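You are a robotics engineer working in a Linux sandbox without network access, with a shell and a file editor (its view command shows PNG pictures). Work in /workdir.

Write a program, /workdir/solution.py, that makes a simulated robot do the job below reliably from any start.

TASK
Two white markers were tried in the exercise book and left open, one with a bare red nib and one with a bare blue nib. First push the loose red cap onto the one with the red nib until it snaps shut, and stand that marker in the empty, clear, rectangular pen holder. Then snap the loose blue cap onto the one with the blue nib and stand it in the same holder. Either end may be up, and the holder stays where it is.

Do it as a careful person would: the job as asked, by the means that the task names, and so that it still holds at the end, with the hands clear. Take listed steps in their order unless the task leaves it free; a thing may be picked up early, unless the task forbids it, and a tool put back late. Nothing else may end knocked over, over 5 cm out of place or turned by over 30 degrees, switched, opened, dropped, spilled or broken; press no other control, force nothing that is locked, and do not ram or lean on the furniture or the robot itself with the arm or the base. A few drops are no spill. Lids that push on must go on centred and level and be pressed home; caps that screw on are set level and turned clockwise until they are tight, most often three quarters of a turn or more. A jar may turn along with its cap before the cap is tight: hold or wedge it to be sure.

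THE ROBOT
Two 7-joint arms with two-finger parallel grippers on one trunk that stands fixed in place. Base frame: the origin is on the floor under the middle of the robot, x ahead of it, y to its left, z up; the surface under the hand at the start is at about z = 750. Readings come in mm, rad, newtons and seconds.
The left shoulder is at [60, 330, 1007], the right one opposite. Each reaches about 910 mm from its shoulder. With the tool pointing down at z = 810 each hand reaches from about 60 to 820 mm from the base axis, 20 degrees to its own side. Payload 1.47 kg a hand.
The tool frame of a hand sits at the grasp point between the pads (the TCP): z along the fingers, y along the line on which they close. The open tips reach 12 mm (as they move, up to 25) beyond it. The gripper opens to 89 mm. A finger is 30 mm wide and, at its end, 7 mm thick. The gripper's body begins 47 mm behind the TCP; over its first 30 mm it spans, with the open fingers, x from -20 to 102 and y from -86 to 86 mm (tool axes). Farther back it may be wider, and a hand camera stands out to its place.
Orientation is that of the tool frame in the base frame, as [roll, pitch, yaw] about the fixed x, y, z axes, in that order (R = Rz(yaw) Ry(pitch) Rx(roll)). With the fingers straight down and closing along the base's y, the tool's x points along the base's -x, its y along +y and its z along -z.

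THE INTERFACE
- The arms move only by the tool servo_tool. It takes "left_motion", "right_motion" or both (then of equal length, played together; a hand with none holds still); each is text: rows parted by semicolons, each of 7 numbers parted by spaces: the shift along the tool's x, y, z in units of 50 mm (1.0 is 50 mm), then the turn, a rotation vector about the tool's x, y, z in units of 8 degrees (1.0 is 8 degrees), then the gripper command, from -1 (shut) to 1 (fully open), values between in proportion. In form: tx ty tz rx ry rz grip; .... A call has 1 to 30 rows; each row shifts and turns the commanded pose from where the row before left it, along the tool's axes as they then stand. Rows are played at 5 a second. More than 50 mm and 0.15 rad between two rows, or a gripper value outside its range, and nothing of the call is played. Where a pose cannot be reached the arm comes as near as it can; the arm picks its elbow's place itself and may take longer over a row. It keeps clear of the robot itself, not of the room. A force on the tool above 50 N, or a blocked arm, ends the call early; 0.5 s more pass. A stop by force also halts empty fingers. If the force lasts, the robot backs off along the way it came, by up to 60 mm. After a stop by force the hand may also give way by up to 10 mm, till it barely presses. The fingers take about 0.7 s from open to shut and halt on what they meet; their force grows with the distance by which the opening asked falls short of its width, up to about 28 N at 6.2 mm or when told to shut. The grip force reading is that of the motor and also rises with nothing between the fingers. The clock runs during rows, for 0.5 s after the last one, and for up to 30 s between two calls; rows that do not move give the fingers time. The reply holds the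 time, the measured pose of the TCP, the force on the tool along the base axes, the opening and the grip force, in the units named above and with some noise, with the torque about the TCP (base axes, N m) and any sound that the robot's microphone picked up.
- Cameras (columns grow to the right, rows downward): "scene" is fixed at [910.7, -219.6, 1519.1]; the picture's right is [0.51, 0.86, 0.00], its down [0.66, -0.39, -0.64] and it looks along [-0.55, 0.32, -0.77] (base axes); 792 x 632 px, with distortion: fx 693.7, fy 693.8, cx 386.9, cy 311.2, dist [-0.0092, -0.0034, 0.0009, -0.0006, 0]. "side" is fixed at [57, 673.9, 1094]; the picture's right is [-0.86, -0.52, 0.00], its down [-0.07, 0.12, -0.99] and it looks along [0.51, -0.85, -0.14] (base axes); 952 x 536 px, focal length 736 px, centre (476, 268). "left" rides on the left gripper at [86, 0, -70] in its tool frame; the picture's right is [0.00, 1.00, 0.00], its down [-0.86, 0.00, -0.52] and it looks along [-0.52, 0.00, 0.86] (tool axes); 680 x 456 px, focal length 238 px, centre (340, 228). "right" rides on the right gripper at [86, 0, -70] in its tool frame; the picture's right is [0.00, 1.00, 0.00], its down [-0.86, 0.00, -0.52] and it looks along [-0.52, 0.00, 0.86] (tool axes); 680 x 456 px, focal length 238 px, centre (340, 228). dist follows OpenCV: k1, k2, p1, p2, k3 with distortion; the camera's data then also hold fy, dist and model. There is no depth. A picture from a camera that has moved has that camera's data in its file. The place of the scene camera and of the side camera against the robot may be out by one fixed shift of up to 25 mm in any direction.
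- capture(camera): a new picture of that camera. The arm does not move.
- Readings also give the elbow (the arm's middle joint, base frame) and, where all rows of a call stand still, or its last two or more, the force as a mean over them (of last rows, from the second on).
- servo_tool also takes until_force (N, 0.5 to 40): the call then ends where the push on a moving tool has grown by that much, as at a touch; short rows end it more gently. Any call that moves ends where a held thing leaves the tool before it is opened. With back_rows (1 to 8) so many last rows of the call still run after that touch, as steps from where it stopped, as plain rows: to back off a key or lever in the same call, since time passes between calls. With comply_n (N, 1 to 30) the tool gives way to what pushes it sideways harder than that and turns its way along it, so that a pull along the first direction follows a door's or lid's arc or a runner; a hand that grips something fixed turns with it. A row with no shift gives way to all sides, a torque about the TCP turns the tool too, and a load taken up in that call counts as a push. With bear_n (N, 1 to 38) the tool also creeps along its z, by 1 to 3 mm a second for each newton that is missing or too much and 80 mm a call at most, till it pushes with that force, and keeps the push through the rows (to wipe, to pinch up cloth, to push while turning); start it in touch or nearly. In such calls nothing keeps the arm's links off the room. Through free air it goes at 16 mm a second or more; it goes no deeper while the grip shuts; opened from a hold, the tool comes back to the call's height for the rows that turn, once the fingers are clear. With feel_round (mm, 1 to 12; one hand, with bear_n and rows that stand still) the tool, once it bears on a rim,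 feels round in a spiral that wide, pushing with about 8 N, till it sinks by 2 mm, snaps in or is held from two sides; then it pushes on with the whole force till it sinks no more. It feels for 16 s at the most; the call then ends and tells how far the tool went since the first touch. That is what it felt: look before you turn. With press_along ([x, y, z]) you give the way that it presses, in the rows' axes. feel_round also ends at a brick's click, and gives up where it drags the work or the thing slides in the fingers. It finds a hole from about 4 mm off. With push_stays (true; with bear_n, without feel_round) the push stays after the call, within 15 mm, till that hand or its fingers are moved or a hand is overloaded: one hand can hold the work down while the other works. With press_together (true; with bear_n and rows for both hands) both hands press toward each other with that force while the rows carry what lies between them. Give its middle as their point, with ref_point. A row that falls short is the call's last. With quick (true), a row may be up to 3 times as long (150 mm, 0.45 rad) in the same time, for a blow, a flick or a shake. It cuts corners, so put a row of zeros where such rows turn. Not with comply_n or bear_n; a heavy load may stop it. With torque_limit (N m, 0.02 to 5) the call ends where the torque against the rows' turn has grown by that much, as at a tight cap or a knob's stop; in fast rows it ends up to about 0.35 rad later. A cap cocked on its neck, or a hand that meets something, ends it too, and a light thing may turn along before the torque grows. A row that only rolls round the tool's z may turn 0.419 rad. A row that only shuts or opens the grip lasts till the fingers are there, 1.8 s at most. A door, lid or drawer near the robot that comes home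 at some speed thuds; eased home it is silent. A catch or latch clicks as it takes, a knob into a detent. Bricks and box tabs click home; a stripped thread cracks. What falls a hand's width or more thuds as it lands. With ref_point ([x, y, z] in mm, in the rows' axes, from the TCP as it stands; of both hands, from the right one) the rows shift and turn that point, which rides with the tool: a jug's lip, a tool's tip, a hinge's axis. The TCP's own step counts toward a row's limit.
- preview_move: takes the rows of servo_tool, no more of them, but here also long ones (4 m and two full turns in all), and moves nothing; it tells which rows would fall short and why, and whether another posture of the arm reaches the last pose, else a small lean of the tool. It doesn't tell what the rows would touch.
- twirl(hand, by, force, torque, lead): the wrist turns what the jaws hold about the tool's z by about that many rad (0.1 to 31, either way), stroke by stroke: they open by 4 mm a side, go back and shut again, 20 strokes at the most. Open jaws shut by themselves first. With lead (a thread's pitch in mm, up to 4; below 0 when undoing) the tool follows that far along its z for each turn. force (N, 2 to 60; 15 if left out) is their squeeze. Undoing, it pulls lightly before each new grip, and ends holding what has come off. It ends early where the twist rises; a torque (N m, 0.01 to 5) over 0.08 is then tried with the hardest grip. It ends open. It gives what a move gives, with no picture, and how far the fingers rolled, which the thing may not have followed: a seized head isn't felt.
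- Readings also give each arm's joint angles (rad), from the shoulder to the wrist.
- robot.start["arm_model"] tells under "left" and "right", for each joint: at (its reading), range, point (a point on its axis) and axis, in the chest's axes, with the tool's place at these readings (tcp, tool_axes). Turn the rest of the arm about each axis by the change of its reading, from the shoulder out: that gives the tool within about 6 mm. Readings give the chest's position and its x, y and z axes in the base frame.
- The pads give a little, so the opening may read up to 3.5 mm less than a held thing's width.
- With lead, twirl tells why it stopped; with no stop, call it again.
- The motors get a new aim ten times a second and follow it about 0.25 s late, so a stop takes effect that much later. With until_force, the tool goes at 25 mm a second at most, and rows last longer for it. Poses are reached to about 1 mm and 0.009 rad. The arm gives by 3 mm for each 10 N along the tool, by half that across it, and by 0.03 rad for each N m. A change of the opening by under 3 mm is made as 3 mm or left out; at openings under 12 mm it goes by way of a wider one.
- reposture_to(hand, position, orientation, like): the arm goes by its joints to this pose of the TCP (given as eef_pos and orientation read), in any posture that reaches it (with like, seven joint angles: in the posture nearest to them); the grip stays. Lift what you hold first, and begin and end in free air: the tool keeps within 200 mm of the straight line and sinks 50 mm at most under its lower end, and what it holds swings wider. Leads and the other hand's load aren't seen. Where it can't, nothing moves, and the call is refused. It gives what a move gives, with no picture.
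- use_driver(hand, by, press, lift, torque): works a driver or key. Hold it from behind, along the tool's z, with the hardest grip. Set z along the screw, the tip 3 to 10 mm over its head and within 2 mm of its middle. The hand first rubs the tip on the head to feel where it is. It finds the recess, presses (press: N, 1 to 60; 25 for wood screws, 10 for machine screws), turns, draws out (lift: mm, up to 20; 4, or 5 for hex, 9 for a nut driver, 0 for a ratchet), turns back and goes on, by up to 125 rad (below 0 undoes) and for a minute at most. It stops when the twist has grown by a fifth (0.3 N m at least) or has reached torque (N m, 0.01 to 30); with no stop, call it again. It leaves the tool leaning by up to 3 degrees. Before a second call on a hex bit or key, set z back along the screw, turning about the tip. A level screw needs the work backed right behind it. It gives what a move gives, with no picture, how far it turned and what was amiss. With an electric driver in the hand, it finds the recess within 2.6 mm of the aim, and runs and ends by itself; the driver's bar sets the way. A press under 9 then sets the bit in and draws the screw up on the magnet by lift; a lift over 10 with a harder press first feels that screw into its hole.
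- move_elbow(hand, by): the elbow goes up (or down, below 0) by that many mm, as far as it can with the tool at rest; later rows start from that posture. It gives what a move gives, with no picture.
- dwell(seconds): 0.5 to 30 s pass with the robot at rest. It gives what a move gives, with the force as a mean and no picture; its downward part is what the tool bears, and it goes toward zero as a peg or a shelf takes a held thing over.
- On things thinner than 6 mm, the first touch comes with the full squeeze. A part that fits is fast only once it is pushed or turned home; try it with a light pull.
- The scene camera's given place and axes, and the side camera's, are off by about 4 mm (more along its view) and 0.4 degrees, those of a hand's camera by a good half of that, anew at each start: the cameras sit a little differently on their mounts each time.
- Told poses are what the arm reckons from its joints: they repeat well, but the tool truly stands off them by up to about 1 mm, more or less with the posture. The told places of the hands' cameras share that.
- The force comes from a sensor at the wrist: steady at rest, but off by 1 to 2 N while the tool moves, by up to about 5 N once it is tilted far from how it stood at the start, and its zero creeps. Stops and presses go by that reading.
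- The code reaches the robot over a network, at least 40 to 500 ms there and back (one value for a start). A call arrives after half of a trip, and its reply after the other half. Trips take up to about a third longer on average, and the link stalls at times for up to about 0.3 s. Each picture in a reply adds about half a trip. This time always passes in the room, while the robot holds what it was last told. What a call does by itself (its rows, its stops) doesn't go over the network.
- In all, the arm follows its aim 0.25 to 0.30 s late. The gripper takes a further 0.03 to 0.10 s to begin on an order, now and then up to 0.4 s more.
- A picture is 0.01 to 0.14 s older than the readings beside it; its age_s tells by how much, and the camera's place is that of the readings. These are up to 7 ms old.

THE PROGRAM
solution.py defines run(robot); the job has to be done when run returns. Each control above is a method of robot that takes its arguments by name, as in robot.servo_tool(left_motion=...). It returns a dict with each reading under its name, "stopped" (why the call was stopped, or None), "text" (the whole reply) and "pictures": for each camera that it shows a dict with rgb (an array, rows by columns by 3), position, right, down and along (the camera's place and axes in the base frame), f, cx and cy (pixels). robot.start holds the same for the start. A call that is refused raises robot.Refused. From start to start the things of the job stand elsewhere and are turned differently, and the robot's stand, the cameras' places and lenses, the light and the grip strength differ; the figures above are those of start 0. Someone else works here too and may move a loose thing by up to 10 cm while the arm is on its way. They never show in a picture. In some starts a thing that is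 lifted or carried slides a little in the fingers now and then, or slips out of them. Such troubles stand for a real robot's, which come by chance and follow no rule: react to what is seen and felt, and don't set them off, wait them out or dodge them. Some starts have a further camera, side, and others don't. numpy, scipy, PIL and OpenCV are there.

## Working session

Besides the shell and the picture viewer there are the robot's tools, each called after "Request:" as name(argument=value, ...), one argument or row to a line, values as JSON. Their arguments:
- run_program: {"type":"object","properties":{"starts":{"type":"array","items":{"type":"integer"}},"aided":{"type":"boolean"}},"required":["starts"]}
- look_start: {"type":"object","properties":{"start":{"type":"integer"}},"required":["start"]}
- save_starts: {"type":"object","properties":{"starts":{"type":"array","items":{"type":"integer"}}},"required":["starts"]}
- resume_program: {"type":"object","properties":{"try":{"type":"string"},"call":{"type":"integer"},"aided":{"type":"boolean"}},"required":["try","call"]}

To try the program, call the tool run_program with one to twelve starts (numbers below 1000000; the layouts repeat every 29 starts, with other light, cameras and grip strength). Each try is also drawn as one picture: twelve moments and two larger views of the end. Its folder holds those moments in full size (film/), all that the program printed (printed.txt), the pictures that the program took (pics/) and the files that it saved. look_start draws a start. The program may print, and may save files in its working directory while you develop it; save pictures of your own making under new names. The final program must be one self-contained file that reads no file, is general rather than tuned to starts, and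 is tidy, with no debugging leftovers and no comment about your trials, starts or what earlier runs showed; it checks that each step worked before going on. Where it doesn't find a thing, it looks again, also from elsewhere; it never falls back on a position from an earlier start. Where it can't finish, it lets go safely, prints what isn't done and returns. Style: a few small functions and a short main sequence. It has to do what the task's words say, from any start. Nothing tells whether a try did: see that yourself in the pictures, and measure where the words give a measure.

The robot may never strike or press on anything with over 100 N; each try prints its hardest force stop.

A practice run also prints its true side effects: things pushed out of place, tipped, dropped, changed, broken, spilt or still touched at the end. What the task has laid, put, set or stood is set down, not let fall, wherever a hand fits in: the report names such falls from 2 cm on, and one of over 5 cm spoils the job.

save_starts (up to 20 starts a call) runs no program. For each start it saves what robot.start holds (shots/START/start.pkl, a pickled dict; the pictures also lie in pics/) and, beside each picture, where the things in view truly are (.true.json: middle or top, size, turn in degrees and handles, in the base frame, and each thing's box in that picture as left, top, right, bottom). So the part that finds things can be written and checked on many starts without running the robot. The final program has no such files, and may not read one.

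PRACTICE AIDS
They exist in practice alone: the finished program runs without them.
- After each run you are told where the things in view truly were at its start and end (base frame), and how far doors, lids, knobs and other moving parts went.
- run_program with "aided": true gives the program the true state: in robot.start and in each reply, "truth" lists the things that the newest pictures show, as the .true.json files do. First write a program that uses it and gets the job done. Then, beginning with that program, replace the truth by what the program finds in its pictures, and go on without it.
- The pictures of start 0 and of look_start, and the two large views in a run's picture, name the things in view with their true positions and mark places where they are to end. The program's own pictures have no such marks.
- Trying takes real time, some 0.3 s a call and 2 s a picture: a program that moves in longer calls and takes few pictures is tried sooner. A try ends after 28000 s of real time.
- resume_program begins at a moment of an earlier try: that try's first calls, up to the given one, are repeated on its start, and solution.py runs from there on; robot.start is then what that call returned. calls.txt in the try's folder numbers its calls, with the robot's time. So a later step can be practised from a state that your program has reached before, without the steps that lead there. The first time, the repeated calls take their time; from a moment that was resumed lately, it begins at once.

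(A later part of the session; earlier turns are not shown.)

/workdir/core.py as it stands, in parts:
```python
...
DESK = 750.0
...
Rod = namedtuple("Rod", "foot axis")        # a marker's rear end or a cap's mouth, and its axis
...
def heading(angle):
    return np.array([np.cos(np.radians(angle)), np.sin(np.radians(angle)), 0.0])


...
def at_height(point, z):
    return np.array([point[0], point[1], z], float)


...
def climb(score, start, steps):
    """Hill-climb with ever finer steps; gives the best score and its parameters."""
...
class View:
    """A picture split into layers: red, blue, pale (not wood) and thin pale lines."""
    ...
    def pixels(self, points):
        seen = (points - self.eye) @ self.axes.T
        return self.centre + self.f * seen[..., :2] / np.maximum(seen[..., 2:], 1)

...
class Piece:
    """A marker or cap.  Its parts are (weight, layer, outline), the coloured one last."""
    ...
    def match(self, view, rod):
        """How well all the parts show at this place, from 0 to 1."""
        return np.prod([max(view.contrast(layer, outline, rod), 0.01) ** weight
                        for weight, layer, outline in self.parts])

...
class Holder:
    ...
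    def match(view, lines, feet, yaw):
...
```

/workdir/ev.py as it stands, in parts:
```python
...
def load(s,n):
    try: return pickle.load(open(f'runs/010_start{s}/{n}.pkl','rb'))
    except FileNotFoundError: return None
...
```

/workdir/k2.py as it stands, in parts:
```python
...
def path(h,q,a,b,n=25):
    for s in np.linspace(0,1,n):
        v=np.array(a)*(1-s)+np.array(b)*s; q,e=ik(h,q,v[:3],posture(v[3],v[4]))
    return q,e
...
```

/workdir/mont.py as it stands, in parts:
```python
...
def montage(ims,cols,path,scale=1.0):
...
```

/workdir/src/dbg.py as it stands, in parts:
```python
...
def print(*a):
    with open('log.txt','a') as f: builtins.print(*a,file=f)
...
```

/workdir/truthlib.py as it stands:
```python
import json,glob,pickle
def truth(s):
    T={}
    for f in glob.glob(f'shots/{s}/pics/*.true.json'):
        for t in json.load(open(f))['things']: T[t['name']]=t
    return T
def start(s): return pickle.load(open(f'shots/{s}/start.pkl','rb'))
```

```bash
cd /workdir && cat src/p3_job.py
```

```text
# ---------------------------------------------------------------- the job

def grip_standing(cap, yaw, tilt):
    """The pose that takes a standing cap with the fingertips 14 mm above its mouth."""
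    rot = posture(yaw, tilt, up=cap.axis)
    height = 14 + 11 * np.cos(np.radians(tilt)) + 15 * abs(np.sin(np.radians(tilt)))
    return along(cap, height) - 14 * rot[:, 2], rot


def grip_lying(rod, spot, skew, tilt, roll):
    """The pose that takes a lying piece with the fingertips just clear of the desk."""
    rot = posture(azimuth(rod.axis) + skew, tilt, roll)
    return at_height(along(rod, spot) - 18 * rot[:, 2], DESK + 1.5 - (HAND @ rot[2]).min()), rot


def grips(piece, rod):
    """Ways to take a piece from the desk so that it can be stood upright, as (cost, pos, rot)."""
    if rod.axis[2] > 0.5:
        for yaw, tilt in product(range(-180, 180, 15), (0, 15, -15, 30, -30)):
            yield abs(tilt) / 7 + abs(yaw) / 60, *grip_standing(rod, yaw, tilt)
        return
    tilts = (-30,) if piece.is_cap else (0, 8, 16)
    for (rank, spot), tilt, roll, skew in product(enumerate(piece.grips), tilts, (0, 7, -7), (0, 10, -10)):
        yield rank / 2 + abs(tilt) / 3 + (abs(roll) + abs(skew)) / 2, *grip_lying(rod, spot, skew, tilt, roll)


def makeshift_grips(piece, rod):
    """Ways to take a lying piece that are only good for moving it elsewhere."""
    for part, skew, tilt, roll in product((0.2, 0.5, 0.7), (0, 180), range(-45, 46, 15), (0, 12, -12)):
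        yield abs(tilt) / 10 + abs(roll) / 3, *grip_lying(rod, part * piece.length, skew, tilt, roll)


class Job:
    """What is known of the desk, and the steps of the work."""

    def __init__(self, robot):
        readings = dict(robot.start)
        self.hands = [Hand(robot, readings, side) for side in ("right", "left")]
        self.steady, self.capper = self.hands
        self.pens = [Pen(colour, **shape) for colour, shape in MARKERS.items()]
        self.holder = Holder()
        self.bare = []          # free spots of the desk
        self.filled = []        # where caps stand out of the holder, from its foot
        self.chosen = []        # poses that were tried for the pen in hand

    def survey(self, robot):
        """Look over the desk with both hands, after gauging their cameras."""
        views = []
        for hand in self.hands:
            hand.park()
        for hand in self.hands:
            hand.hover(np.array([540, hand.sign * 100, DESK]))
            hand.eye = camera_place([robot.start["pictures"][hand.side], hand.picture()], hand.eye, hand.eye_axes)
            views.append(hand.look())
            hand.park()
        for thing in [self.holder] + [piece for pen in self.pens for piece in (pen.marker, pen.cap)]:
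            score, place = best_of(guess for view in views for guess in thing.guesses(view))
            if score > 0.7 * thing.sure:
                thing.place = place
        grid = np.mgrid[320:700:20, -300:301:20, DESK:DESK + 1].reshape(3, -1).T
        self.bare = grid[views[0].bare(grid) | views[1].bare(grid)]
        for hand in self.hands:
            hand.park_x = min(self.bare[:, 0], default=400) + 140

    def find(self, thing):
        """Look where a thing was last, then all over the desk, until it is seen from close by."""
        spots = [np.array([x, y, DESK]) for x in (520, 400, 650) for y in (0, 200, -200)]
        for spot in ([self.middle(thing, thing.place)] if thing.place else []) + spots:
            for _ in range(2):
                score, place = best_of(thing.guesses(self.look_at(spot)))
                if score < 0.6 * thing.sure:
                    break
                looked_at, spot = spot, self.middle(thing, place)
                if score > thing.sure and np.linalg.norm(spot - looked_at) < 70:
                    thing.place = place
                    return place
        raise Trouble(f"the {thing.name} is not found")

    @staticmethod
    def middle(thing, place):
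        return at_height(along(place, thing.length / 2) if isinstance(place, Rod) else place.foot, DESK)

    def other(self, hand):
        return self.hands[hand is self.hands[0]]

    def look_at(self, spot):
        """A view from above by the handier hand; the other keeps out of its way."""
        hand = min(self.hands, key=lambda h: h.distance(spot) + 300 * bool(h.piece))
        self.clear_away(self.other(hand))
        hand.hover(spot)
        return hand.look()

    @staticmethod
    def clear_away(hand):
        if hand.sign * hand.pos[1] < 320 or hand.pos[2] < SAFE:
            hand.park()

    def room(self, points, but=None):
        """The least distance from these points to the holder and to the pieces."""
        box, points = self.holder.place, np.asarray(points)
        local = np.abs((points - box.foot) @ np.column_stack([heading(box.yaw), heading(box.yaw + 90)]))
        outside = np.column_stack([local - HOLDER_HALF, points[:, 2] - HOLDER_RIM])
        room = np.linalg.norm(np.maximum(outside, 0), axis=1).min()
        rods = [(piece.place, piece.length) for pen in self.pens for piece in (pen.marker, pen.cap, pen.whole)
                if piece.place and piece is not but]
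        rods += [(Rod(box.foot + top - 40 * UP, UP), 60) for top in self.filled]
        for rod, length in rods:
            nearest = along(rod, np.clip((points - rod.foot) @ rod.axis, 0, length)[:, None])
            room = min(room, np.linalg.norm(points - nearest, axis=1).min() - 9)
        return room

    def choose(self, hand, options, wanted, but=None):
        """Of (cost, pos, rot) options, the cheapest reachable pose with about `wanted` mm of room."""
        rated = []
        for cost, pos, rot in options:
            twist = wrap(azimuth(rot[:, 1]) + 90 - hand.bearing(pos))
            ways_out = hand.raised(pos, rot), pos - 60 * rot[:, 2]
            if abs(twist) < 171 and min(hand.spare_reach(point, rot) for point in ways_out) > 14:
                room = self.room(hand.points(pos, rot), but)
                tried = sum(np.linalg.norm(pos - p) < 30 and np.linalg.norm(rot - r) < 0.2
                            for p, r in self.chosen[-8:])
                if room > wanted / 8:
                    rated.append((cost + 12 * tried - min(room, wanted), pos, rot))
        for _, pos, rot in sorted(rated, key=lambda option: option[0])[:20]:
            if hand.gets_to(hand.raised(pos, rot), rot):
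                self.chosen.append((pos, rot))
                return pos, rot
        raise NoRoom(f"the {hand.side} hand has no room")

    def pick(self, hand, piece):
        """Take a piece from where it was found; one that lies badly is first laid elsewhere."""
        self.clear_away(self.other(hand))
        try:
            pose = self.choose(hand, grips(piece, piece.place), 14, piece)
        except NoRoom:
            self.take(hand, piece, *self.choose(hand, makeshift_grips(piece, piece.place), 14, piece))
            self.lay_down(hand)
            pose = self.choose(hand, grips(piece, self.find(piece)), 14, piece)
        self.take(hand, piece, *pose)

    @staticmethod
    def take(hand, piece, pos, rot):
        """Grip a piece at a pose, after a last look from just above it."""
        rod = piece.place
        hand.jaws(GAP)
        hand.travel(pos + 35 * UP, rot)
        sightings = [guess for guess in piece.guesses(hand.look()) if guess[0] > piece.sure]
        _, seen = best_of((score, seen) for score, seen in sightings or [(0, rod)]
                          if seen.axis @ rod.axis > 0.98 and np.linalg.norm(seen.foot - rod.foot) < 12)
        if not seen:
            raise Trouble(f"the {piece.name} is no longer where it was")
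        shift = along(seen, piece.grips[0]) - along(rod, piece.grips[0])
        hand.approach(pos + shift + 30 * UP)
        hand.approach(pos + shift, rot)
        hand.grab(piece, seen)
        hand.move(hand.raised(hand.pos, rot))

    def set_down(self, hand, options):
        """Lower the hand's load till it touches the desk, in the best of these poses."""
        pos, rot = self.choose(hand, options, 38)
        if hand.sign * (pos[1] - self.other(hand).pos[1]) < 160:
            self.clear_away(self.other(hand))
        hand.travel(pos + 18 * UP, rot)
        if not hand.feel(pos - 18 * UP, step=1.5, force=4):
            raise Trouble(f"the {hand.piece.name} did not touch the desk")

    def lay_down(self, hand):
        """Lay the hand's load on a free spot, along the desk's edge, and let go."""
        options, (pos, rot) = [], hand.taken_at
        for spot, yaw in product(self.bare, (90, -90)):
            turned = posture(yaw) @ posture(azimuth(rot @ hand.load.axis)).T @ rot
            options.append((np.hypot(spot[0] - hand.park_x, spot[1] / 4) / 4, at_height(spot, pos[2]), turned))
        self.set_down(hand, options)
        hand.release()

    def stand_up(self, hand):
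        """Stand the hand's load on a free spot of the desk that the other hand reaches too."""
        options = []
        for spot, turn in product(self.bare, range(36, 85, 12)):
            pos, rot = hand.pose_for(Rod(spot + 2 * UP, UP), hand.bearing(spot) - hand.sign * turn)
            cost = (spot[0] - hand.park_x) ** 2 / 1000 + abs(spot[1]) / 20 + (turn - 64) ** 2 / 40
            if self.capper.distance(spot) < 610 and hand.distance(hand.wrist(pos, rot)) > 345:
                options.append((cost - min(self.room([spot + 160 * UP]), 80) / 2, pos, rot))
        self.set_down(hand, options)

    def fetch_marker(self, pen):
        """Share out the work between the hands and pick the marker up."""
        piece, goal = (pen.whole, self.holder) if pen.snapped else (pen.marker, pen.cap)
        spot = self.middle(piece, self.find(piece))
        if goal.place and not self.capper.piece:
            self.steady, self.capper = min((self.hands, self.hands[::-1]), key=lambda pair: max(
                pair[0].distance(spot), pair[1].distance(goal.place.foot) - 120 * pen.snapped))
        self.pick(self.steady, piece)

    def fetch_cap(self, cap):
        """Pick the cap up, after standing it on its mouth if it lies on its side."""
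        if self.find(cap).axis[2] < 0.5:
            self.pick(self.capper, cap)
            self.stand_up(self.capper)
            self.capper.release()
            if self.find(cap).axis[2] < 0.5:
                raise Trouble(f"the {cap.name} fell over")
        self.pick(self.capper, cap)

    def put_cap_on(self, pen, yaw):
        """Line the cap up with the nib, slide it on and press it home."""
        def gap():
            return (capper.carried.foot - marker.foot) @ marker.axis - pen.seat

        steady, capper = self.steady, self.capper
        for _ in range(3):
            marker = steady.carried
            beside = along(marker, pen.marker.length + 22) - 15 * heading(yaw)
            capper.travel(*capper.pose_for(Rod(beside, marker.axis), yaw))
            views = capper.look(), steady.look()
            if max(steady.refit(views), capper.refit(views)) < 5:
                break
        marker = steady.carried
        held_at = (steady.pos - marker.foot) @ marker.axis
        if held_at > pen.seat - 16 or along(steady.load, held_at)[2] > 23.5:
            raise PoorGrip(f"the {pen.marker.name} has slid in the fingers")
        capper.move(*capper.pose_for(Rod(along(marker, pen.marker.length + 8), marker.axis), yaw))
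        capper.heard = ""
        capper.feel(*capper.pose_for(Rod(along(marker, pen.seat - 8), marker.axis), yaw), step=1.5, force=8)
        if gap() > 9:
            capper.seek(-marker.axis)
        if gap() > 9:
            raise PoorGrip(f"the {pen.cap.name} does not slide over the nib")
        top = along(marker, pen.seat + gap() + pen.cap.length)
        capper.release()
        pen.cap.place = None
        capper.move(capper.pos + 42 * marker.axis)
        if "snap" not in capper.heard:
            capper.move(top + 40 * marker.axis, posture(yaw, up=marker.axis))
            capper.jaws(0)
            capper.feel(top + 15 * marker.axis, step=1.5, force=5)
            capper.press(-marker.axis)
        if "snap" in capper.heard:
            pen.snapped, steady.piece = True, pen.whole

    def hand_over(self, pen, yaw):
        """Take the standing marker by its cap; a cap that has not snapped is taken off again."""
        steady, capper = self.steady, self.capper
        marker = steady.carried
        cap = Rod(along(marker, pen.seat), marker.axis)
        tilt = np.clip((capper.distance(self.holder.place.foot) - 500) / 5, 15, 45)
        pos, rot = grip_standing(cap, yaw, tilt)
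        capper.jaws(GAP)
        capper.travel(pos + 40 * marker.axis, rot)
        capper.approach(pos)
        if not pen.snapped:
            capper.grab(pen.cap, cap)
            capper.approach(pos + 40 * marker.axis)
            raise PoorGrip(f"the {pen.cap.name} did not snap shut")
        capper.grab(pen.whole, marker)
        steady.release()
        pen.whole.place = None
        steady.move(steady.pos - 60 * steady.rot[:, 2])

    def slot(self):
        """Where in the holder the next marker stands, and how it leans into its corner."""
        box = self.holder.place
        away = -self.filled[0] if self.filled else box.foot - self.capper.shoulder
        end, side = (np.copysign(1, away @ heading(a)) * heading(a) for a in (box.yaw, box.yaw + 90))
        return box.foot + 20 * end, unit(99 * UP + 10 * end + 14 * side)

    def stand_in_holder(self, pen):
        """Lower the marker to the holder's floor, lean it into a corner and let go."""
        capper, watcher = self.capper, self.steady
        foot, _ = self.slot()
        over = Rod(at_height(foot, SAFE), UP)
        _, rot = self.choose(capper, [(abs(turn) / 10, *capper.pose_for(over, capper.bearing(foot) + turn))
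                                      for turn in range(-60, 61, 15)], 8)
        self.clear_away(watcher)
        capper.travel(*capper.pose_for(over, azimuth(rot[:, 1]) + 90))
        yaw = watcher.bearing(foot) - watcher.sign * 50
        watcher.jaws(89)
        watcher.travel(at_height(foot - 160 * heading(yaw), SAFE + 60), posture(yaw, 70))
        views = capper.look(), watcher.look()
        capper.refit(views)
        score, box = best_of(guess for view in views for guess in self.holder.guesses(view))
        if score < 0.7 * self.holder.sure or np.linalg.norm(box.foot - self.holder.place.foot) > 25:
            raise Trouble("the holder is no longer where it was")
        self.holder.place = box
        (foot, lean), yaw = self.slot(), capper.yaw
        capper.move(*capper.pose_for(Rod(at_height(foot, SAFE), UP), yaw))
        capper.approach(*capper.pose_for(Rod(foot + 35 * UP, UP), yaw))
        if not capper.feel(*capper.pose_for(Rod(foot - 12 * UP, UP), yaw), step=1.5, force=3):
            raise Trouble(f"the {pen.whole.name} did not reach the holder's floor")
        capper.feel(*capper.pose_for(Rod(capper.carried.foot + 2 * UP, lean), yaw), step=2, force=4)
        capper.release()
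        capper.move(capper.pos + 50 * lean)

    def in_holder(self, pen):
        """Where two views agree that this pen's cap stands out of the holder, from its foot; else None."""
        foot = self.find(self.holder).foot
        views = [self.look_at(foot + side * heading(90)) for side in (-40, 40)]
        pairs = product(*(view.patches(pen.cap.colour, DESK + pen.whole.mark, pen.cap.area) for view in views))
        tops = [(a + b) / 2 - foot for a, b in pairs if np.linalg.norm(a - b) < 18]
        return next((top for top in tops if np.linalg.norm(top[:2]) < 70), None)

    def attempt(self, pen):
        """Carry the work on one pen on from wherever it stands."""
        if not self.steady.piece:
            self.find(self.holder)
        if self.capper.piece is not pen.whole:
            if not self.steady.piece:
                self.fetch_marker(pen)
            if not pen.snapped and not self.capper.piece:
                self.fetch_cap(pen.cap)
            self.steady.check_load()
            self.stand_up(self.steady)
            yaw = self.steady.yaw + self.steady.sign * 120
            try:
                if not pen.snapped:
                    self.put_cap_on(pen, yaw)
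                self.hand_over(pen, yaw)
            except PoorGrip:
                self.clear_away(self.capper)
                self.lay_down(self.steady)
                raise
        self.stand_in_holder(pen)

    def withdraw(self):
        for hand in (self.capper, self.steady) * 2:
            with reported():
                hand.check_load()
                self.clear_away(hand)

    def finish(self, pen):
        """Cap one marker and stand it in the holder; gives True once it is seen there."""
        self.chosen = []
        for _ in range(16):
            with reported():
                top = self.in_holder(pen) if pen.snapped and not any(h.piece for h in self.hands) else None
                if top is not None:
                    pen.whole.place = None
                    self.filled.append(top)
                    return True
                self.attempt(pen)
            self.withdraw()
        return False

    def let_go(self):
        """Set whatever is still held down where it was taken, and get the hands clear."""
        for hand in self.hands:
            with reported():
                if hand.piece:
                    pos, rot = hand.taken_at
                    hand.travel(hand.raised(pos, rot), rot)
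                    hand.feel(pos - 2 * UP, step=3)
                    hand.release()
            self.withdraw()


def run(robot):
    job = Job(robot)
    for _ in range(3):
        with reported():
            job.survey(robot)
            break
    for number, pen in enumerate(job.pens):
        if not job.finish(pen):
            for rest in job.pens[number:]:
                print(f"Not done: the {rest.marker.name} is not capped and standing in the holder.")
            break
    job.let_go()
```

View /workdir/start0/pics/000_scene.png

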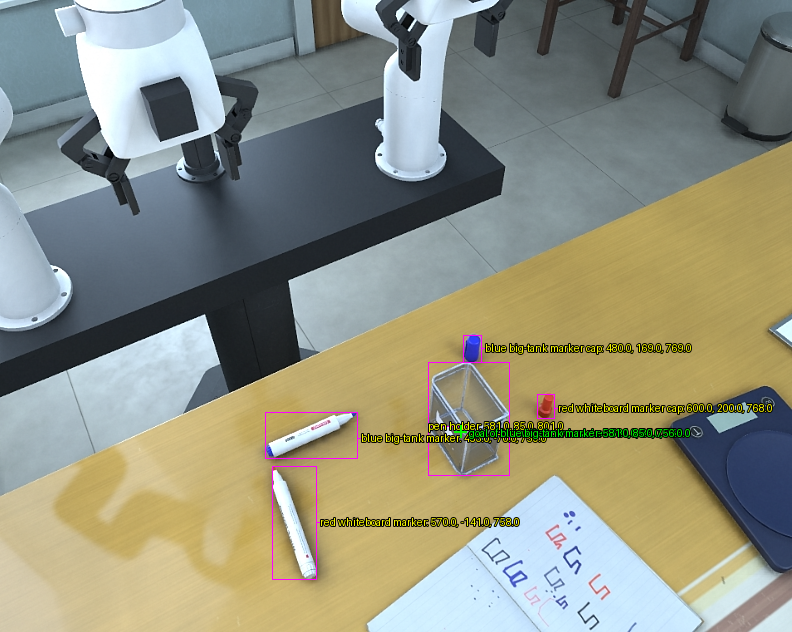

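```bash
cd /workdir && cat src/dbg.py && cat lg.sh && cat mc.py && ls runs | tail -30 && cat ed.py
```

```text
# ================= debug wrapper
import builtins, pickle, traceback
np.set_printoptions(precision=1,suppress=True,linewidth=200)
def print(*a):
    with open('log.txt','a') as f: builtins.print(*a,file=f)
TR={}; CNT=[0]; CALLS=[0]; RB=[None]
TN={'red marker':'red whiteboard marker','blue marker':'blue big-tank marker','red cap':'red whiteboard marker cap','blue cap':'blue big-tank marker cap','capped red marker':'red whiteboard marker','capped blue marker':'blue big-tank marker','pen holder':'pen holder'}
class Wrap:
    def __init__(s,r): s.r=r; s.start=r.start; s.Refused=r.Refused; s.clock=0
    def __getattr__(s,k):
        def f(**kw):
            out=getattr(s.r,k)(**kw); CALLS[0]+=1; s.clock=out.get('clock',s.clock)
            for t in out.get('truth',[]): TR[t['name']]=t
            if k=='servo_tool' and (out.get('heard') or (out['stopped'] and 'as was asked' not in out['stopped'])): print('    !',s.clock,out.get('heard'),out['stopped'])
            if k=='servo_tool' and any('out of reach' in q for q in out): print('    reach',s.clock,[(q[:5],str(v)[:150]) for q,v in out.items() if 'out of reach' in q])
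            if k=='move_elbow' and out['stopped']: print('    elbow',out['stopped'])
            if k=='preview_move' and any('fall short' in q for q in out): print('    preview',[str(v)[:150] for q,v in out.items() if 'fall short' in q])
            return out
        return f
def terr(piece,rod):
    t=TR.get(TN[piece.name])
    if not t or rod is None: return ''
    if isinstance(rod,Box): return 'err %s %.0f'%((rod.foot-t['centre'])[:2],wrap(2*(rod.yaw-t['yaw']))/2)
    L=piece.length if 'capped' not in piece.name else (141 if 'red' in piece.name else 120)
    return 'err %s tilt %.0f/%s yaw %.0f/%s'%(along(rod,L/2)-t['centre'],np.degrees(np.arccos(np.clip(rod.axis[2],-1,1))),t['tilt'],azimuth(rod.axis),t['yaw'])
def hook(cls,name,after):
    old=getattr(cls,name)
    def new(self,*a,**k):
        r=old(self,*a,**k); after(self,r,*a,**k); return r
    setattr(cls,name,new)
_pic=Hand.picture
def picture(self):
    p=_pic(self); self.last=p; return p
Hand.picture=picture
def _look(self,v):
    CNT[0]+=1; v.n=CNT[0]; import sys; who=sys._getframe(2).f_code.co_name
    pickle.dump(dict(pic=self.last,eye=v.eye,axes=v.axes,T=dict(TR),side=self.side,pos=self.pos,rot=self.rot,hands=[(h.pos,h.rot,h.piece and h.piece.name,h.load and tuple(h.load)) for h in JOB[0].hands]),open('v%02d_%s_%s.pkl'%(v.n,self.side[0],who.strip('<>')),'wb'))
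hook(Hand,'look',_look)
_best=best_of
def best_of(g):
    g=sorted(g,key=lambda x:-x[0]); print('      v%d'%CNT[0],' '.join('%.2f'%x[0] for x in g[:3])); return _best(g)
hook(Job,'find',lambda s,r,t:print('  found',t.name,r.foot,terr(t,r)))
def _ch(s,r,h,o,w,b=None): print('  chose',h.side,r[0],Rotation.from_matrix(r[1]).as_euler('ZXY',degrees=True),'room %.0f'%s.room(h.points(*r),b))
hook(Job,'choose',_ch)
hook(Hand,'grab',lambda s,r,p,rod:print('  grab',s.side,p.name,s.read('opening'),terr(p,rod),'t',RB[0].clock,'call',CALLS[0]))
_climb=climb; LC=[None]
def climb(*a):
    LC[0]=_climb(*a); return LC[0]
hook(Hand,'refit',lambda s,r,v:print('  refit',s.piece.name,'v%d score %.2f'%(v[0].n,LC[0][0]),LC[0][1],terr(s.piece,s.carried)))
def _mv(s,r,pos,rot=None):
    e=np.linalg.norm(s.pos-pos); a=0 if rot is None else np.degrees(Rotation.from_matrix(s.rot.T@rot).magnitude())
    if e>4 or a>2: print('    short',s.side,pos,s.pos-pos,'%.1f'%a,np.round(s.read('joint angles'),2).tolist())
hook(Hand,'move',_mv)
def _feel(s,r,pos,rot=None,step=5,force=6):
    if r or step<5: print('  feel',s.side,r,'left',s.pos-pos,'foot',s.carried.foot if s.piece else '','F',s.read('wrist_force'),'el %.0f J7 %.2f'%(s.read('elbow')[2],s.read('joint angles')[6]))
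    elif np.linalg.norm(s.pos-pos)>3: print('    short feel',s.side,s.pos-pos,np.round(s.read('joint angles'),2).tolist())
hook(Hand,'feel',_feel)
FS=[]
hook(Hand,'shift',lambda s,r,w:FS.append(s.read('wrist_force')))
def _pr(s,r,w): print('  press','snap' in s.heard,len(FS),*FS[-4:],s.pos); FS.clear()
hook(Hand,'press',_pr)
hook(Hand,'seek',lambda s,r,w:print('  seek',s.carried.foot,s.readings.get('the %s tool went since the first touch'%s.side)))
hook(Job,'lay_down',lambda s,r,h:print('  laid down'))
hook(Job,'in_holder',lambda s,r,p:print('  in holder',r,[TR.get(TN[p.whole.name],{}).get(k) for k in('centre','tilt')],'t',RB[0].clock))
JOB=[None]
def _init(s,r,robot): JOB[0]=s
hook(Job,'__init__',_init)
_run=run
def run(robot):
    RB[0]=Wrap(robot)
    try: _run(RB[0])
    except Exception: print(traceback.format_exc())
    print('END t',RB[0].clock,'calls',CALLS[0])
#!/bin/sh
# brief log: troubles, choices for standing, end
for d in "$@"; do echo "== $d"; grep -vE '^      v|^  (found|grab|refit|chose|feel|press|in holder)|snap None' $d/log.txt | cut -c1-170; grep -E '^  (chose).*-90\.' $d/log.txt | grep -v ' 180\. *\]' | cut -c1-80 | head -4; grep -E '^  (in holder)' $d/log.txt | cut -c1-80; done
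import sys,numpy as np
from multiprocessing import Pool
from off import *
def ok(j,hand,g,piece):
    j.chosen=[]
    try: j.choose(hand,g,14,piece); return True
    except Trouble: return False
def one(seed):
    r=np.random.default_rng(seed); j=setup(seed%29); pen=j.pens[0]; pen.marker.place=None; e=j.bare[:,0].min()-24
    while True:
        a=r.uniform(-180,180); c=np.array([r.uniform(e+15,e+280),r.uniform(-150,220),758])
        rod=Rod(c-18*heading(a),heading(a)); pen.cap.place=rod
        if j.room([along(rod,s) for s in (3,18,33)],pen.cap)>8: break
    if ok(j,j.capper,grips(pen.cap,rod),pen.cap): return 'regular',0
    if ok(j,j.capper,makeshift_grips(pen.cap,rod),pen.cap): return 'makeshift',0
    d=j.room([c],pen.cap); j.pens[1].cap.place=j.pens[1].marker.place=None
    if ok(j,j.capper,makeshift_grips(pen.cap,rod),pen.cap): return 'neighbour',0
    return 'none',(round(j.room([c],pen.cap)),round(wrap(2*(a-j.holder.place.yaw))/2),round(j.capper.distance(c)))
if __name__=='__main__':
    R=Pool(2).map(one,range(400)); from collections import Counter
    print(Counter(r[0] for r in R)); print(sorted(r[1] for r in R if r[0]=='none'))
015_start16
016_start16
016_start18
016_start24
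016_start6
017_start18
018_start11
019_start16
019_start21
019_start3
019_start4
019_start5
019_start6
020_start3
021_start4
022_start5
023_start16
023_start21
023_start24
023_start4
023_start6
023_start9
024_start0
024_start1
024_start10
024_start12
024_start14
024_start2
024_start25
024_start6
def sub(path,old,new):
    path='/workdir/src/'+{'P':'p0_head','S':'p1_see','H':'p2_hand','J':'p3_job','D':'dbg'}[path]+'.py'
    s=open(path).read(); assert s.count(old)==1,(path,old,s.count(old)); open(path,'w').write(s.replace(old,new))
```

```bash
cd /workdir && grep -vE '^      v' runs/024_start6/log.txt | cut -c1-170 | head -120; cat runs/024_start6/printed.txt | head -20
```

```text
  found pen holder [525.6 -69.6 750. ] err [0.6 0.4] 0
  found red marker [ 590.1 -199.5  758. ] err [0.2 0.7 0. ] tilt 90/90 yaw 172/117.0
  chose right [ 497.6 -189.5  779.1] [ -7.5   7.  180. ] room 13
  grab right red marker 16.0 err [-1.6  0.2  0. ] tilt 90/90 yaw 172/82.0 t 63.4 call 35
  found red cap [550.5 149.7 750. ] err [ 0.5 -0.3  0. ] tilt 0/0 yaw 0/-90.0
  chose left [550.5 149.7 789. ] [-180.    0.  180.] room 95
  grab left red cap 14.8 err [ 1.6 -0.   0. ] tilt 0/0 yaw 0/-90.0 t 92.6 call 52
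  chose right [ 385.7 -140.9  844.3] [-74.7   0.  -90. ] room 38
  feel right True left [-0.  -0.2 17.5] foot [ 380.  -120.1  751.5] F [-0.3  0.5  0.8] el 1181 J7 -2.64
    ! 116.7 thud stopped in row 10 (left hand): the held thing left the tool; the commanded pose is now the measured one
the red cap slipped out of the left hand
  found red cap [392.    1.6 758. ] err [-0.5 -0.8  1. ] tilt 90/94 yaw -105/-4.0
  chose left [384.3 -28.4 780.7] [ 75.5   0.  150. ] room 20
  grab left red cap 14.0 err [-1. -2.  1.] tilt 90/94 yaw -105/-4.0 t 159.0 call 83
  chose left [545.   61.6 782.8] [  76.9    0.  -120. ] room 46
    ! 171.9 thud, thud stopped in row 12 (left hand): the held thing left the tool; the commanded pose is now the measured one
the red cap slipped out of the left hand
  found red cap [473.5 130.6 758. ] err [ 0.5 -0.4  1. ] tilt 90/94 yaw -56/42.0
  chose left [490.7 104.8 780.7] [123.7   0.  150. ] room 17
  grab left red cap 13.6 err [ 0.8 -0.9  1. ] tilt 90/93 yaw -56/41.0 t 204.7 call 110
  chose left [560.   63.2 782. ] [  89.9    0.  -120.1] room 51
  feel left True left [-0.   0.1 18. ] foot [560.   40.1 752. ] F [ 0.3 -0.1  1.2] el 1210 J7 -2.50
  found red cap [559.4  40.4 750. ] err [ 0.4 -0.6  0. ] tilt 0/0 yaw 0/-61.0
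  chose left [559.4  40.4 789. ] [-150.    0.  180.] room 22
  grab left red cap 14.8 err [1.2 0.6 0. ] tilt 0/0 yaw 0/-61.0 t 253.6 call 134
  chose right [607.1  59.5 844.3] [-70.8   0.  -90. ] room 30
  feel right True left [ 0.1  0.6 18.5] foot [600.1  80.6 752.5] F [-0.3  0.6  0.8] el 1036 J7 -2.17
    ! 281.6 thud stopped in row 8 (left hand): the held thing left the tool; the commanded pose is now the measured one
the red cap slipped out of the left hand
  found red cap [472.3 129.5 758. ] err [-0.2 -0.3  1. ] tilt 90/94 yaw 150/67.0
  chose left [476.5 133.2 786.8] [149.5  20.  150. ] room 2
the left hand did not get hold of the red cap
  found red cap [463.7 118.8 758. ] err [ 0.6 -0.1  1. ] tilt 90/94 yaw 142/-133.0
the left hand has no room
  found red cap [463.8 118.7 758. ] err [ 0.6 -0.2  1. ] tilt 90/94 yaw 142/-133.0
the left hand has no room
  found red cap [463.6 118.6 758. ] err [ 0.4 -0.3  1. ] tilt 90/94 yaw 142/-133.0
the left hand has no room
  found red cap [463.9 119.  758. ] err [0.8 0.  1. ] tilt 90/94 yaw 142/-133.0
the left hand has no room
  found red cap [463.9 118.7 758. ] err [ 0.8 -0.2  1. ] tilt 90/94 yaw 142/-133.0
the left hand has no room
  found red cap [463.4 118.9 758. ] err [ 0.2 -0.   1. ] tilt 90/94 yaw 142/-133.0
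the left hand has no room
  found red cap [464.  118.5 758. ] err [ 0.9 -0.3  1. ] tilt 90/94 yaw 142/-133.0
the left hand has no room
  found red cap [463.3 118.6 758. ] err [ 0.3 -0.2  1. ] tilt 90/94 yaw 141/-133.0
the left hand has no room
  found red cap [463.5 118.6 758. ] err [0.7 0.1 1. ] tilt 90/94 yaw 140/-133.0
the left hand has no room
  found red cap [463.3 118.6 758. ] err [ 0.2 -0.2  1. ] tilt 90/94 yaw 142/-133.0
the left hand has no room
  found red cap [463.8 118.4 758. ] err [ 0.7 -0.3  1. ] tilt 90/94 yaw 141/-133.0
the left hand has no room
  found red cap [463.5 118.4 758. ] err [ 0.3 -0.5  1. ] tilt 90/94 yaw 142/-133.0
the left hand has no room
Not done: the red marker is not capped and standing in the holder.
Not done: the blue marker is not capped and standing in the holder.
  feel right True left [0.6 2.6 1.2] foot [ 589.1 -197.6  758.2] F [0.5 0.3 0.9] el 1263 J7 -2.47
END t 458.9 calls 251
```

```bash
cd /workdir && grep -l "slipped" runs/*/log.txt | while read f; do echo $f $(grep -c slipped $f); done; cat off.py
```

```text
runs/013_start17/log.txt 1
runs/013_start19/log.txt 1
runs/014_start23/log.txt 1
runs/014_start24/log.txt 1
runs/014_start6/log.txt 2
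runs/023_start6/log.txt 6
runs/024_start2/log.txt 1
runs/024_start6/log.txt 3
import sys,numpy as np
from core import *
from truthlib import truth,start
np.set_printoptions(precision=0,suppress=True,linewidth=200)
class Fake:
    def __init__(s,n): s.start=start(n)
    def preview_move(s,**k): return {}
def setup(n):
    j=Job(Fake(n)); T=truth(n); T0=truth(0)
    h=T['pen holder']; j.holder.place=Box(at_height(h['centre'],DESK),h['yaw'])
    off=np.subtract(T['blue big-tank marker']['centre'],T0['blue big-tank marker']['centre'])
    for pen,nm,a in zip(j.pens,('red whiteboard marker','blue big-tank marker'),(172,87)):
        pen.marker.place=Rod(T0[nm]['centre']+off-pen.marker.length/2*heading(a),heading(a))
        pen.cap.place=Rod(at_height(T0[nm+' cap']['centre']+off,DESK),UP)
    grid=np.mgrid[320:700:20,-300:301:20,DESK:DESK+1].reshape(3,-1).T; e=380+off[0]
    j.bare=grid[(grid[:,0]>e+24)&((grid[:,0]<e+270)|(grid[:,1]<-200+off[1]))]
    for h in j.hands: h.park_x=j.bare[:,0].min()+140
    return j
class Stop(Exception): pass
def take(j,hand,piece):
    pos,rot=j.choose(hand,grips(piece,piece.place),14,piece); r=j.room(hand.points(pos,rot),piece); rod=piece.place
    hand.load=Rod((rod.foot-pos)@rot*(1,0,1),unit(rod.axis@rot*(1,0,1))); hand.piece=piece; piece.place=None
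    return r
if __name__=='__main__':
  for n in range(29):
    j=setup(n); out=[]
    for pen in j.pens:
        j.chosen=[]
        try:
            a=take(j,j.steady,pen.marker); b=take(j,j.capper,pen.cap)
            def tr(*a): raise Stop
            j.steady.travel=tr; j.clear_away=lambda h:0; cy=j.chosen[-1][0][1]
            try: j.stand_up(j.steady)
            except Stop: pass
            pos,rot=j.chosen[-1]; spot=pos+rot@j.steady.load.foot; yaw=azimuth(rot[:,1])+90
            cp=j.capper.pose_for(Rod(spot+pen.seat*UP,UP),yaw-120)
            out.append('%3.0f %3.0f | %s turn %3.0f room %3.0f capper %3.0f edge %3.0f dy %3.0f'%(a,b,spot[:2],yaw-j.steady.bearing(spot),j.room(j.steady.points(pos,rot),None),j.room(j.capper.points(*cp),None),spot[0]-j.steady.park_x+168,cy-pos[1]))
        except Trouble as t: out.append(str(t))
        j.steady.piece=j.capper.piece=None
        foot,lean=j.slot(); j.filled.append(foot+135*lean-j.holder.place.foot)
    print(n,j.holder.place.foot[:2],'   ||  '.join(out))
```

```bash
cd /workdir && grep -H "slipped" runs/*/log.txt | cut -c1-120; grep -H -B1 "found blue cap.*tilt 90" runs/*/log.txt | cut -c1-160; cat mont.py | head -30
```

```text
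runs/013_start17/log.txt:the blue cap slipped out of the left hand
runs/013_start19/log.txt:the red cap slipped out of the left hand
runs/014_start23/log.txt:the red cap slipped out of the left hand
runs/014_start24/log.txt:the red cap slipped out of the left hand
runs/014_start6/log.txt:the red cap slipped out of the left hand
runs/014_start6/log.txt:the red cap slipped out of the left hand
runs/023_start6/log.txt:the red cap slipped out of the left hand
runs/023_start6/log.txt:the red cap slipped out of the left hand
runs/023_start6/log.txt:the red cap slipped out of the left hand
runs/023_start6/log.txt:the red cap slipped out of the left hand
runs/023_start6/log.txt:the red cap slipped out of the left hand
runs/023_start6/log.txt:the red cap slipped out of the left hand
runs/024_start2/log.txt:the red cap slipped out of the left hand
runs/024_start6/log.txt:the red cap slipped out of the left hand
runs/024_start6/log.txt:the red cap slipped out of the left hand
runs/024_start6/log.txt:the red cap slipped out of the left hand
runs/013_start17/log.txt-      v22 0.92 0.91 0.79
runs/013_start17/log.txt:  found blue cap [408.3 416.8 759.2] err [ 1.2  1.1 -0.8] tilt 90/90 yaw 141/-130.0
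--
runs/016_start24/log.txt-      v29 0.93 0.92 0.61
runs/016_start24/log.txt:  found blue cap [ 491.  -105.5  759.2] err [ 0.4 -2.3  0.2] tilt 90/91 yaw 101/8.0
import numpy as np,cv2
def montage(ims,cols,path,scale=1.0):
    h=max(i.shape[0] for i in ims);w=max(i.shape[1] for i in ims)
    rows=(len(ims)+cols-1)//cols
    M=np.zeros((rows*h,cols*w,3),np.uint8)
    for k,i in enumerate(ims):
        M[(k//cols)*h:(k//cols)*h+i.shape[0],(k%cols)*w:(k%cols)*w+i.shape[1]]=i
    if scale!=1: M=cv2.resize(M,None,fx=scale,fy=scale,interpolation=cv2.INTER_AREA if scale<1 else cv2.INTER_CUBIC)
    cv2.imwrite(path,M[:,:,::-1])
```

```bash
cd /workdir && cat runs/013_start17/log.txt | grep -A14 "slipped" | cut -c1-150; grep -A12 -B3 "found blue cap.*tilt 90" runs/016_start24/log.txt | cut -c1-150; ls runs/013_start17 runs/016_start24 | head -120 | tr '\n' ' '
```

```text
the blue cap slipped out of the left hand
      v20 1.00 1.00 1.00
  found pen holder [353.8  -3.1 750. ] err [ 1.8 -0.1] 1
      v21 0.89 0.88 0.85
      v22 0.92 0.91 0.79
  found blue cap [408.3 416.8 759.2] err [ 1.2  1.1 -0.8] tilt 90/90 yaw 141/-130.0
  chose left [384.2 436.3 780.7] [-39.   0. 150.] room 345
      v23 0.91
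  grab left blue cap 18.4 err [-0.7  0.8 -0.8] tilt 90/90 yaw 140/-130.0 t 353.1 call 163
  chose left [508.3  48.6 782.3] [  85.9    0.  -119.9] room 76
  feel left True left [ 1.   0.3 16.8] foot [507.7  27.6 750.9] F [-0.2  0.3 -0.3]
      v24 0.91 0.38 0.38
  found blue cap [509.2  28.5 750. ] err [1.2 0.5 0.5] tilt 0/0 yaw 0/-65.0
  chose left [509.2  28.5 789. ] [-180.    0.  180.] room 72
      v25 0.91
  found pen holder [640.6  -0.4 750. ] err [ 1.6 -0.4] 0
      v28 0.92 0.92 0.73
      v29 0.93 0.92 0.61
  found blue cap [ 491.  -105.5  759.2] err [ 0.4 -2.3  0.2] tilt 90/91 yaw 101/8.0
  chose left [485.3 -75.  780.7] [-79.5   0.  150. ] room 56
      v30 0.92
  grab left blue cap 18.7 err [ 0.3 -2.1  0.2] tilt 90/91 yaw 100/8.0 t 411.9 call 235
  chose left [485.6  -9.3 782.7] [  79.4    0.  -120.1] room 54
  feel left True left [ 1.1  0.2 15.3] foot [482.7 -30.7 749.3] F [ 0.  -0.5  0.2]
      v31 0.93 0.39 0.39
  found blue cap [484. -30. 750.] err [ 1.  -1.   0.5] tilt 0/0 yaw 0/-119.0
  chose left [484. -30. 789.] [-180.    0.  180.] room 17
      v32 0.91
  grab left blue cap 18.5 err [ 0.8 -0.4  0.5] tilt 0/0 yaw 0/-119.0 t 460.4 call 256
  chose right [483.2 -48.2 823.4] [-84.6   0.  -90.1] room 64
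  feel right True left [ 0.4 -0.4 18. ] foot [481.9 -31.2 752. ] F [-0.9 -0.9  1.2]
runs/013_start17: calls.txt film film.png log.txt pics printed.txt solution.py v01_r_survey.pkl v02_l_survey.pkl v03_r_look_at.pkl v04_l_look_at.pkl v05_r_look_at.pkl v06_r_pick.pkl v07_l_look_at.pkl v08_l_pick.pkl v09_l_put_cap_on.pkl v10_r_put_cap_on.pkl v11_l_stand_in_holder.pkl v12_r_stand_in_holder.pkl v13_r_look_at.pkl v14_r_look_at.pkl v15_r_look_at.pkl v16_r_look_at.pkl v17_r_pick.pkl v18_l_look_at.pkl v19_l_pick.pkl v20_l_look_at.pkl v21_l_look_at.pkl v22_l_look_at.pkl v23_l_pick.pkl v24_l_look_at.pkl v25_l_pick.pkl v26_l_put_cap_on.pkl v27_r_put_cap_on.pkl v28_l_stand_in_holder.pkl v29_r_stand_in_holder.pkl v30_r_look_at.pkl v31_r_look_at.pkl  runs/016_start24: calls.txt film film.png log.txt pics printed.txt solution.py v01_r_survey.pkl v02_l_survey.pkl v03_l_look_at.pkl v04_r_look_at.pkl v05_r_pick.pkl v06_l_look_at.pkl v07_l_pick.pkl v08_l_put_cap_on.pkl v09_r_put_cap_on.pkl v10_l_put_cap_on.pkl v11_r_put_cap_on.pkl v12_l_stand_in_holder.pkl v13_r_stand_in_holder.pkl v14_r_look_at.pkl v15_l_look_at.pkl v16_l_look_at.pkl v17_r_look_at.pkl v18_r_pick.pkl v19_l_look_at.pkl v20_l_pick.pkl v21_l_put_cap_on.pkl v22_r_put_cap_on.pkl v23_l_put_cap_on.pkl v24_r_put_cap_on.pkl v25_l_put_cap_on.pkl v26_r_put_cap_on.pkl v27_l_look_at.pkl v28_l_look_at.pkl v29_l_look_at.pkl v30_l_pick.pkl v31_l_look_at.pkl v32_l_pick.pkl v33_l_put_cap_on.pkl v34_r_put_cap_on.pkl v35_l_put_cap_on.pkl v36_r_put_cap_on.pkl v37_l_stand_in_holder.pkl v38_r_stand_in_holder.pkl v39_r_look_at.pkl v40_l_look_at.pkl 
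```

```bash
cd /workdir && cat > cr.py <<'E'
import sys,pickle,numpy as np,cv2,glob
from core import *
from mont import montage
def crop(path,name,half=40,size=360):
    d=pickle.load(open(path,'rb')); v=View(d['pic'],d['eye'],d['axes']); c=np.array(d['T'][name]['centre'],float)
    p=v.pixels(c); r=half*v.f/np.linalg.norm(c-v.eye)
    M=np.array([[size/2/r,0,size/2-p[0]*size/2/r],[0,size/2/r,size/2-p[1]*size/2/r]])
    im=cv2.warpAffine(d['pic']['rgb'],M,(size,size),flags=cv2.INTER_CUBIC)
    cv2.putText(im,path.split('/')[-2][:3]+' '+path.split('/')[-1][:12]+' %.0f'%np.linalg.norm(c-v.eye),(3,14),0,0.5,(0,0,0),1); return im
if __name__=='__main__':
    n='blue big-tank marker cap'
    fs=[glob.glob(g)[0] for g in ['runs/013_start17/v2%d*'%k for k in (1,2,3,4)]+['runs/016_start24/v%d*'%k for k in (28,29,30,31)]]
    montage([crop(f,n) for f in fs],4,'v/bc.png')
E
python cr.py
```

```text
(no output)
```

View /workdir/v/bc.png

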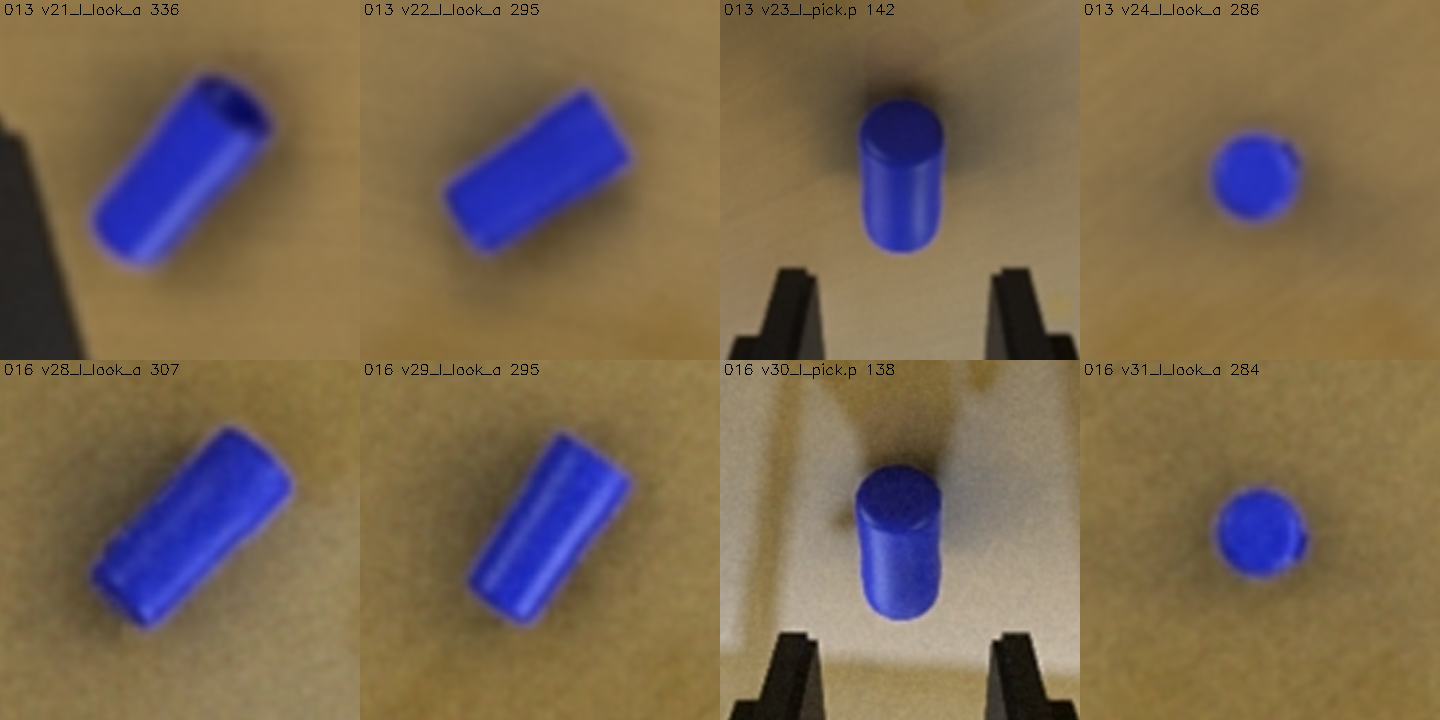

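```bash
cd /workdir && cat > bf.py <<'E'
import sys,pickle,numpy as np,cv2,glob
from core import *
np.set_printoptions(precision=3,suppress=True,linewidth=200)
n='blue big-tank marker cap'
fs=[glob.glob(g)[0] for g in ['runs/013_start17/v2%d*'%k for k in (1,2,3)]+['runs/016_start24/v%d*'%k for k in (28,29,30)]]
D=[pickle.load(open(f,'rb')) for f in fs]; V=[View(d['pic'],d['eye'],d['axes']) for d in D]
def sc(outline):
    out=[]
    for d,v,a in zip(D,V,(140,140,140,98,98,98)):
        p=Piece('c',((1,'blue',outline),),0.6,[22]); c=d['T'][n]['centre']
        def lying(q): return Rod(at_height(q,DESK+9)-p.mark*heading(q[2]),heading(q[2]))
        out.append([climb(lambda q:p.match(v,lying(q)),(c[0],c[1],a+h),(1,1,2))[0] for h in (0,180)])
    return np.array(out)
for o in [((0,9.2),(37,8.6),(39,7)),((0,9.3),(37,8.2),(39,7)),((0,9.5),(37,8),(39,7)),((0,9.5),(37,7.6),(39,6.5)),((0,9.3),(18,9.3),(37,7.8),(39,6.5)),((0,9.6),(18,9.),(37,8),(39,7)),((0,9.8),(37,7.4),(39,6.5)),((0,9.3),(12,9.3),(25,8.4),(37,8),(39,6.5))]:
    s=sc(o); print(o,s[:,0],s[:,0]-s[:,1])
E
python bf.py
```

```text
((0, 9.2), (37, 8.6), (39, 7)) [0.891 0.926 0.921 0.922 0.93  0.92 ] [0.016 0.009 0.015 0.003 0.016 0.018]
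((0, 9.3), (37, 8.2), (39, 7)) [0.893 0.929 0.926 0.919 0.933 0.916] [0.021 0.018 0.032 0.006 0.026 0.034]
((0, 9.5), (37, 8), (39, 7)) [0.89  0.916 0.923 0.918 0.932 0.911] [0.023 0.014 0.04  0.013 0.027 0.044]
((0, 9.5), (37, 7.6), (39, 6.5)) [0.898 0.923 0.91  0.917 0.93  0.893] [0.03  0.026 0.066 0.014 0.032 0.052]
((0, 9.3), (18, 9.3), (37, 7.8), (39, 6.5)) [0.898 0.928 0.916 0.924 0.931 0.904] [0.024 0.023 0.041 0.011 0.026 0.044]
((0, 9.6), (18, 9.0), (37, 8), (39, 7)) [0.889 0.926 0.921 0.916 0.931 0.916] [0.029 0.024 0.044 0.01  0.029 0.049]
((0, 9.8), (37, 7.4), (39, 6.5)) [0.894 0.921 0.897 0.907 0.928 0.881] [0.041 0.034 0.093 0.011 0.037 0.055]
((0, 9.3), (12, 9.3), (25, 8.4), (37, 8), (39, 6.5)) [0.9   0.928 0.92  0.923 0.934 0.911] [0.028 0.024 0.038 0.009 0.03  0.047]
```

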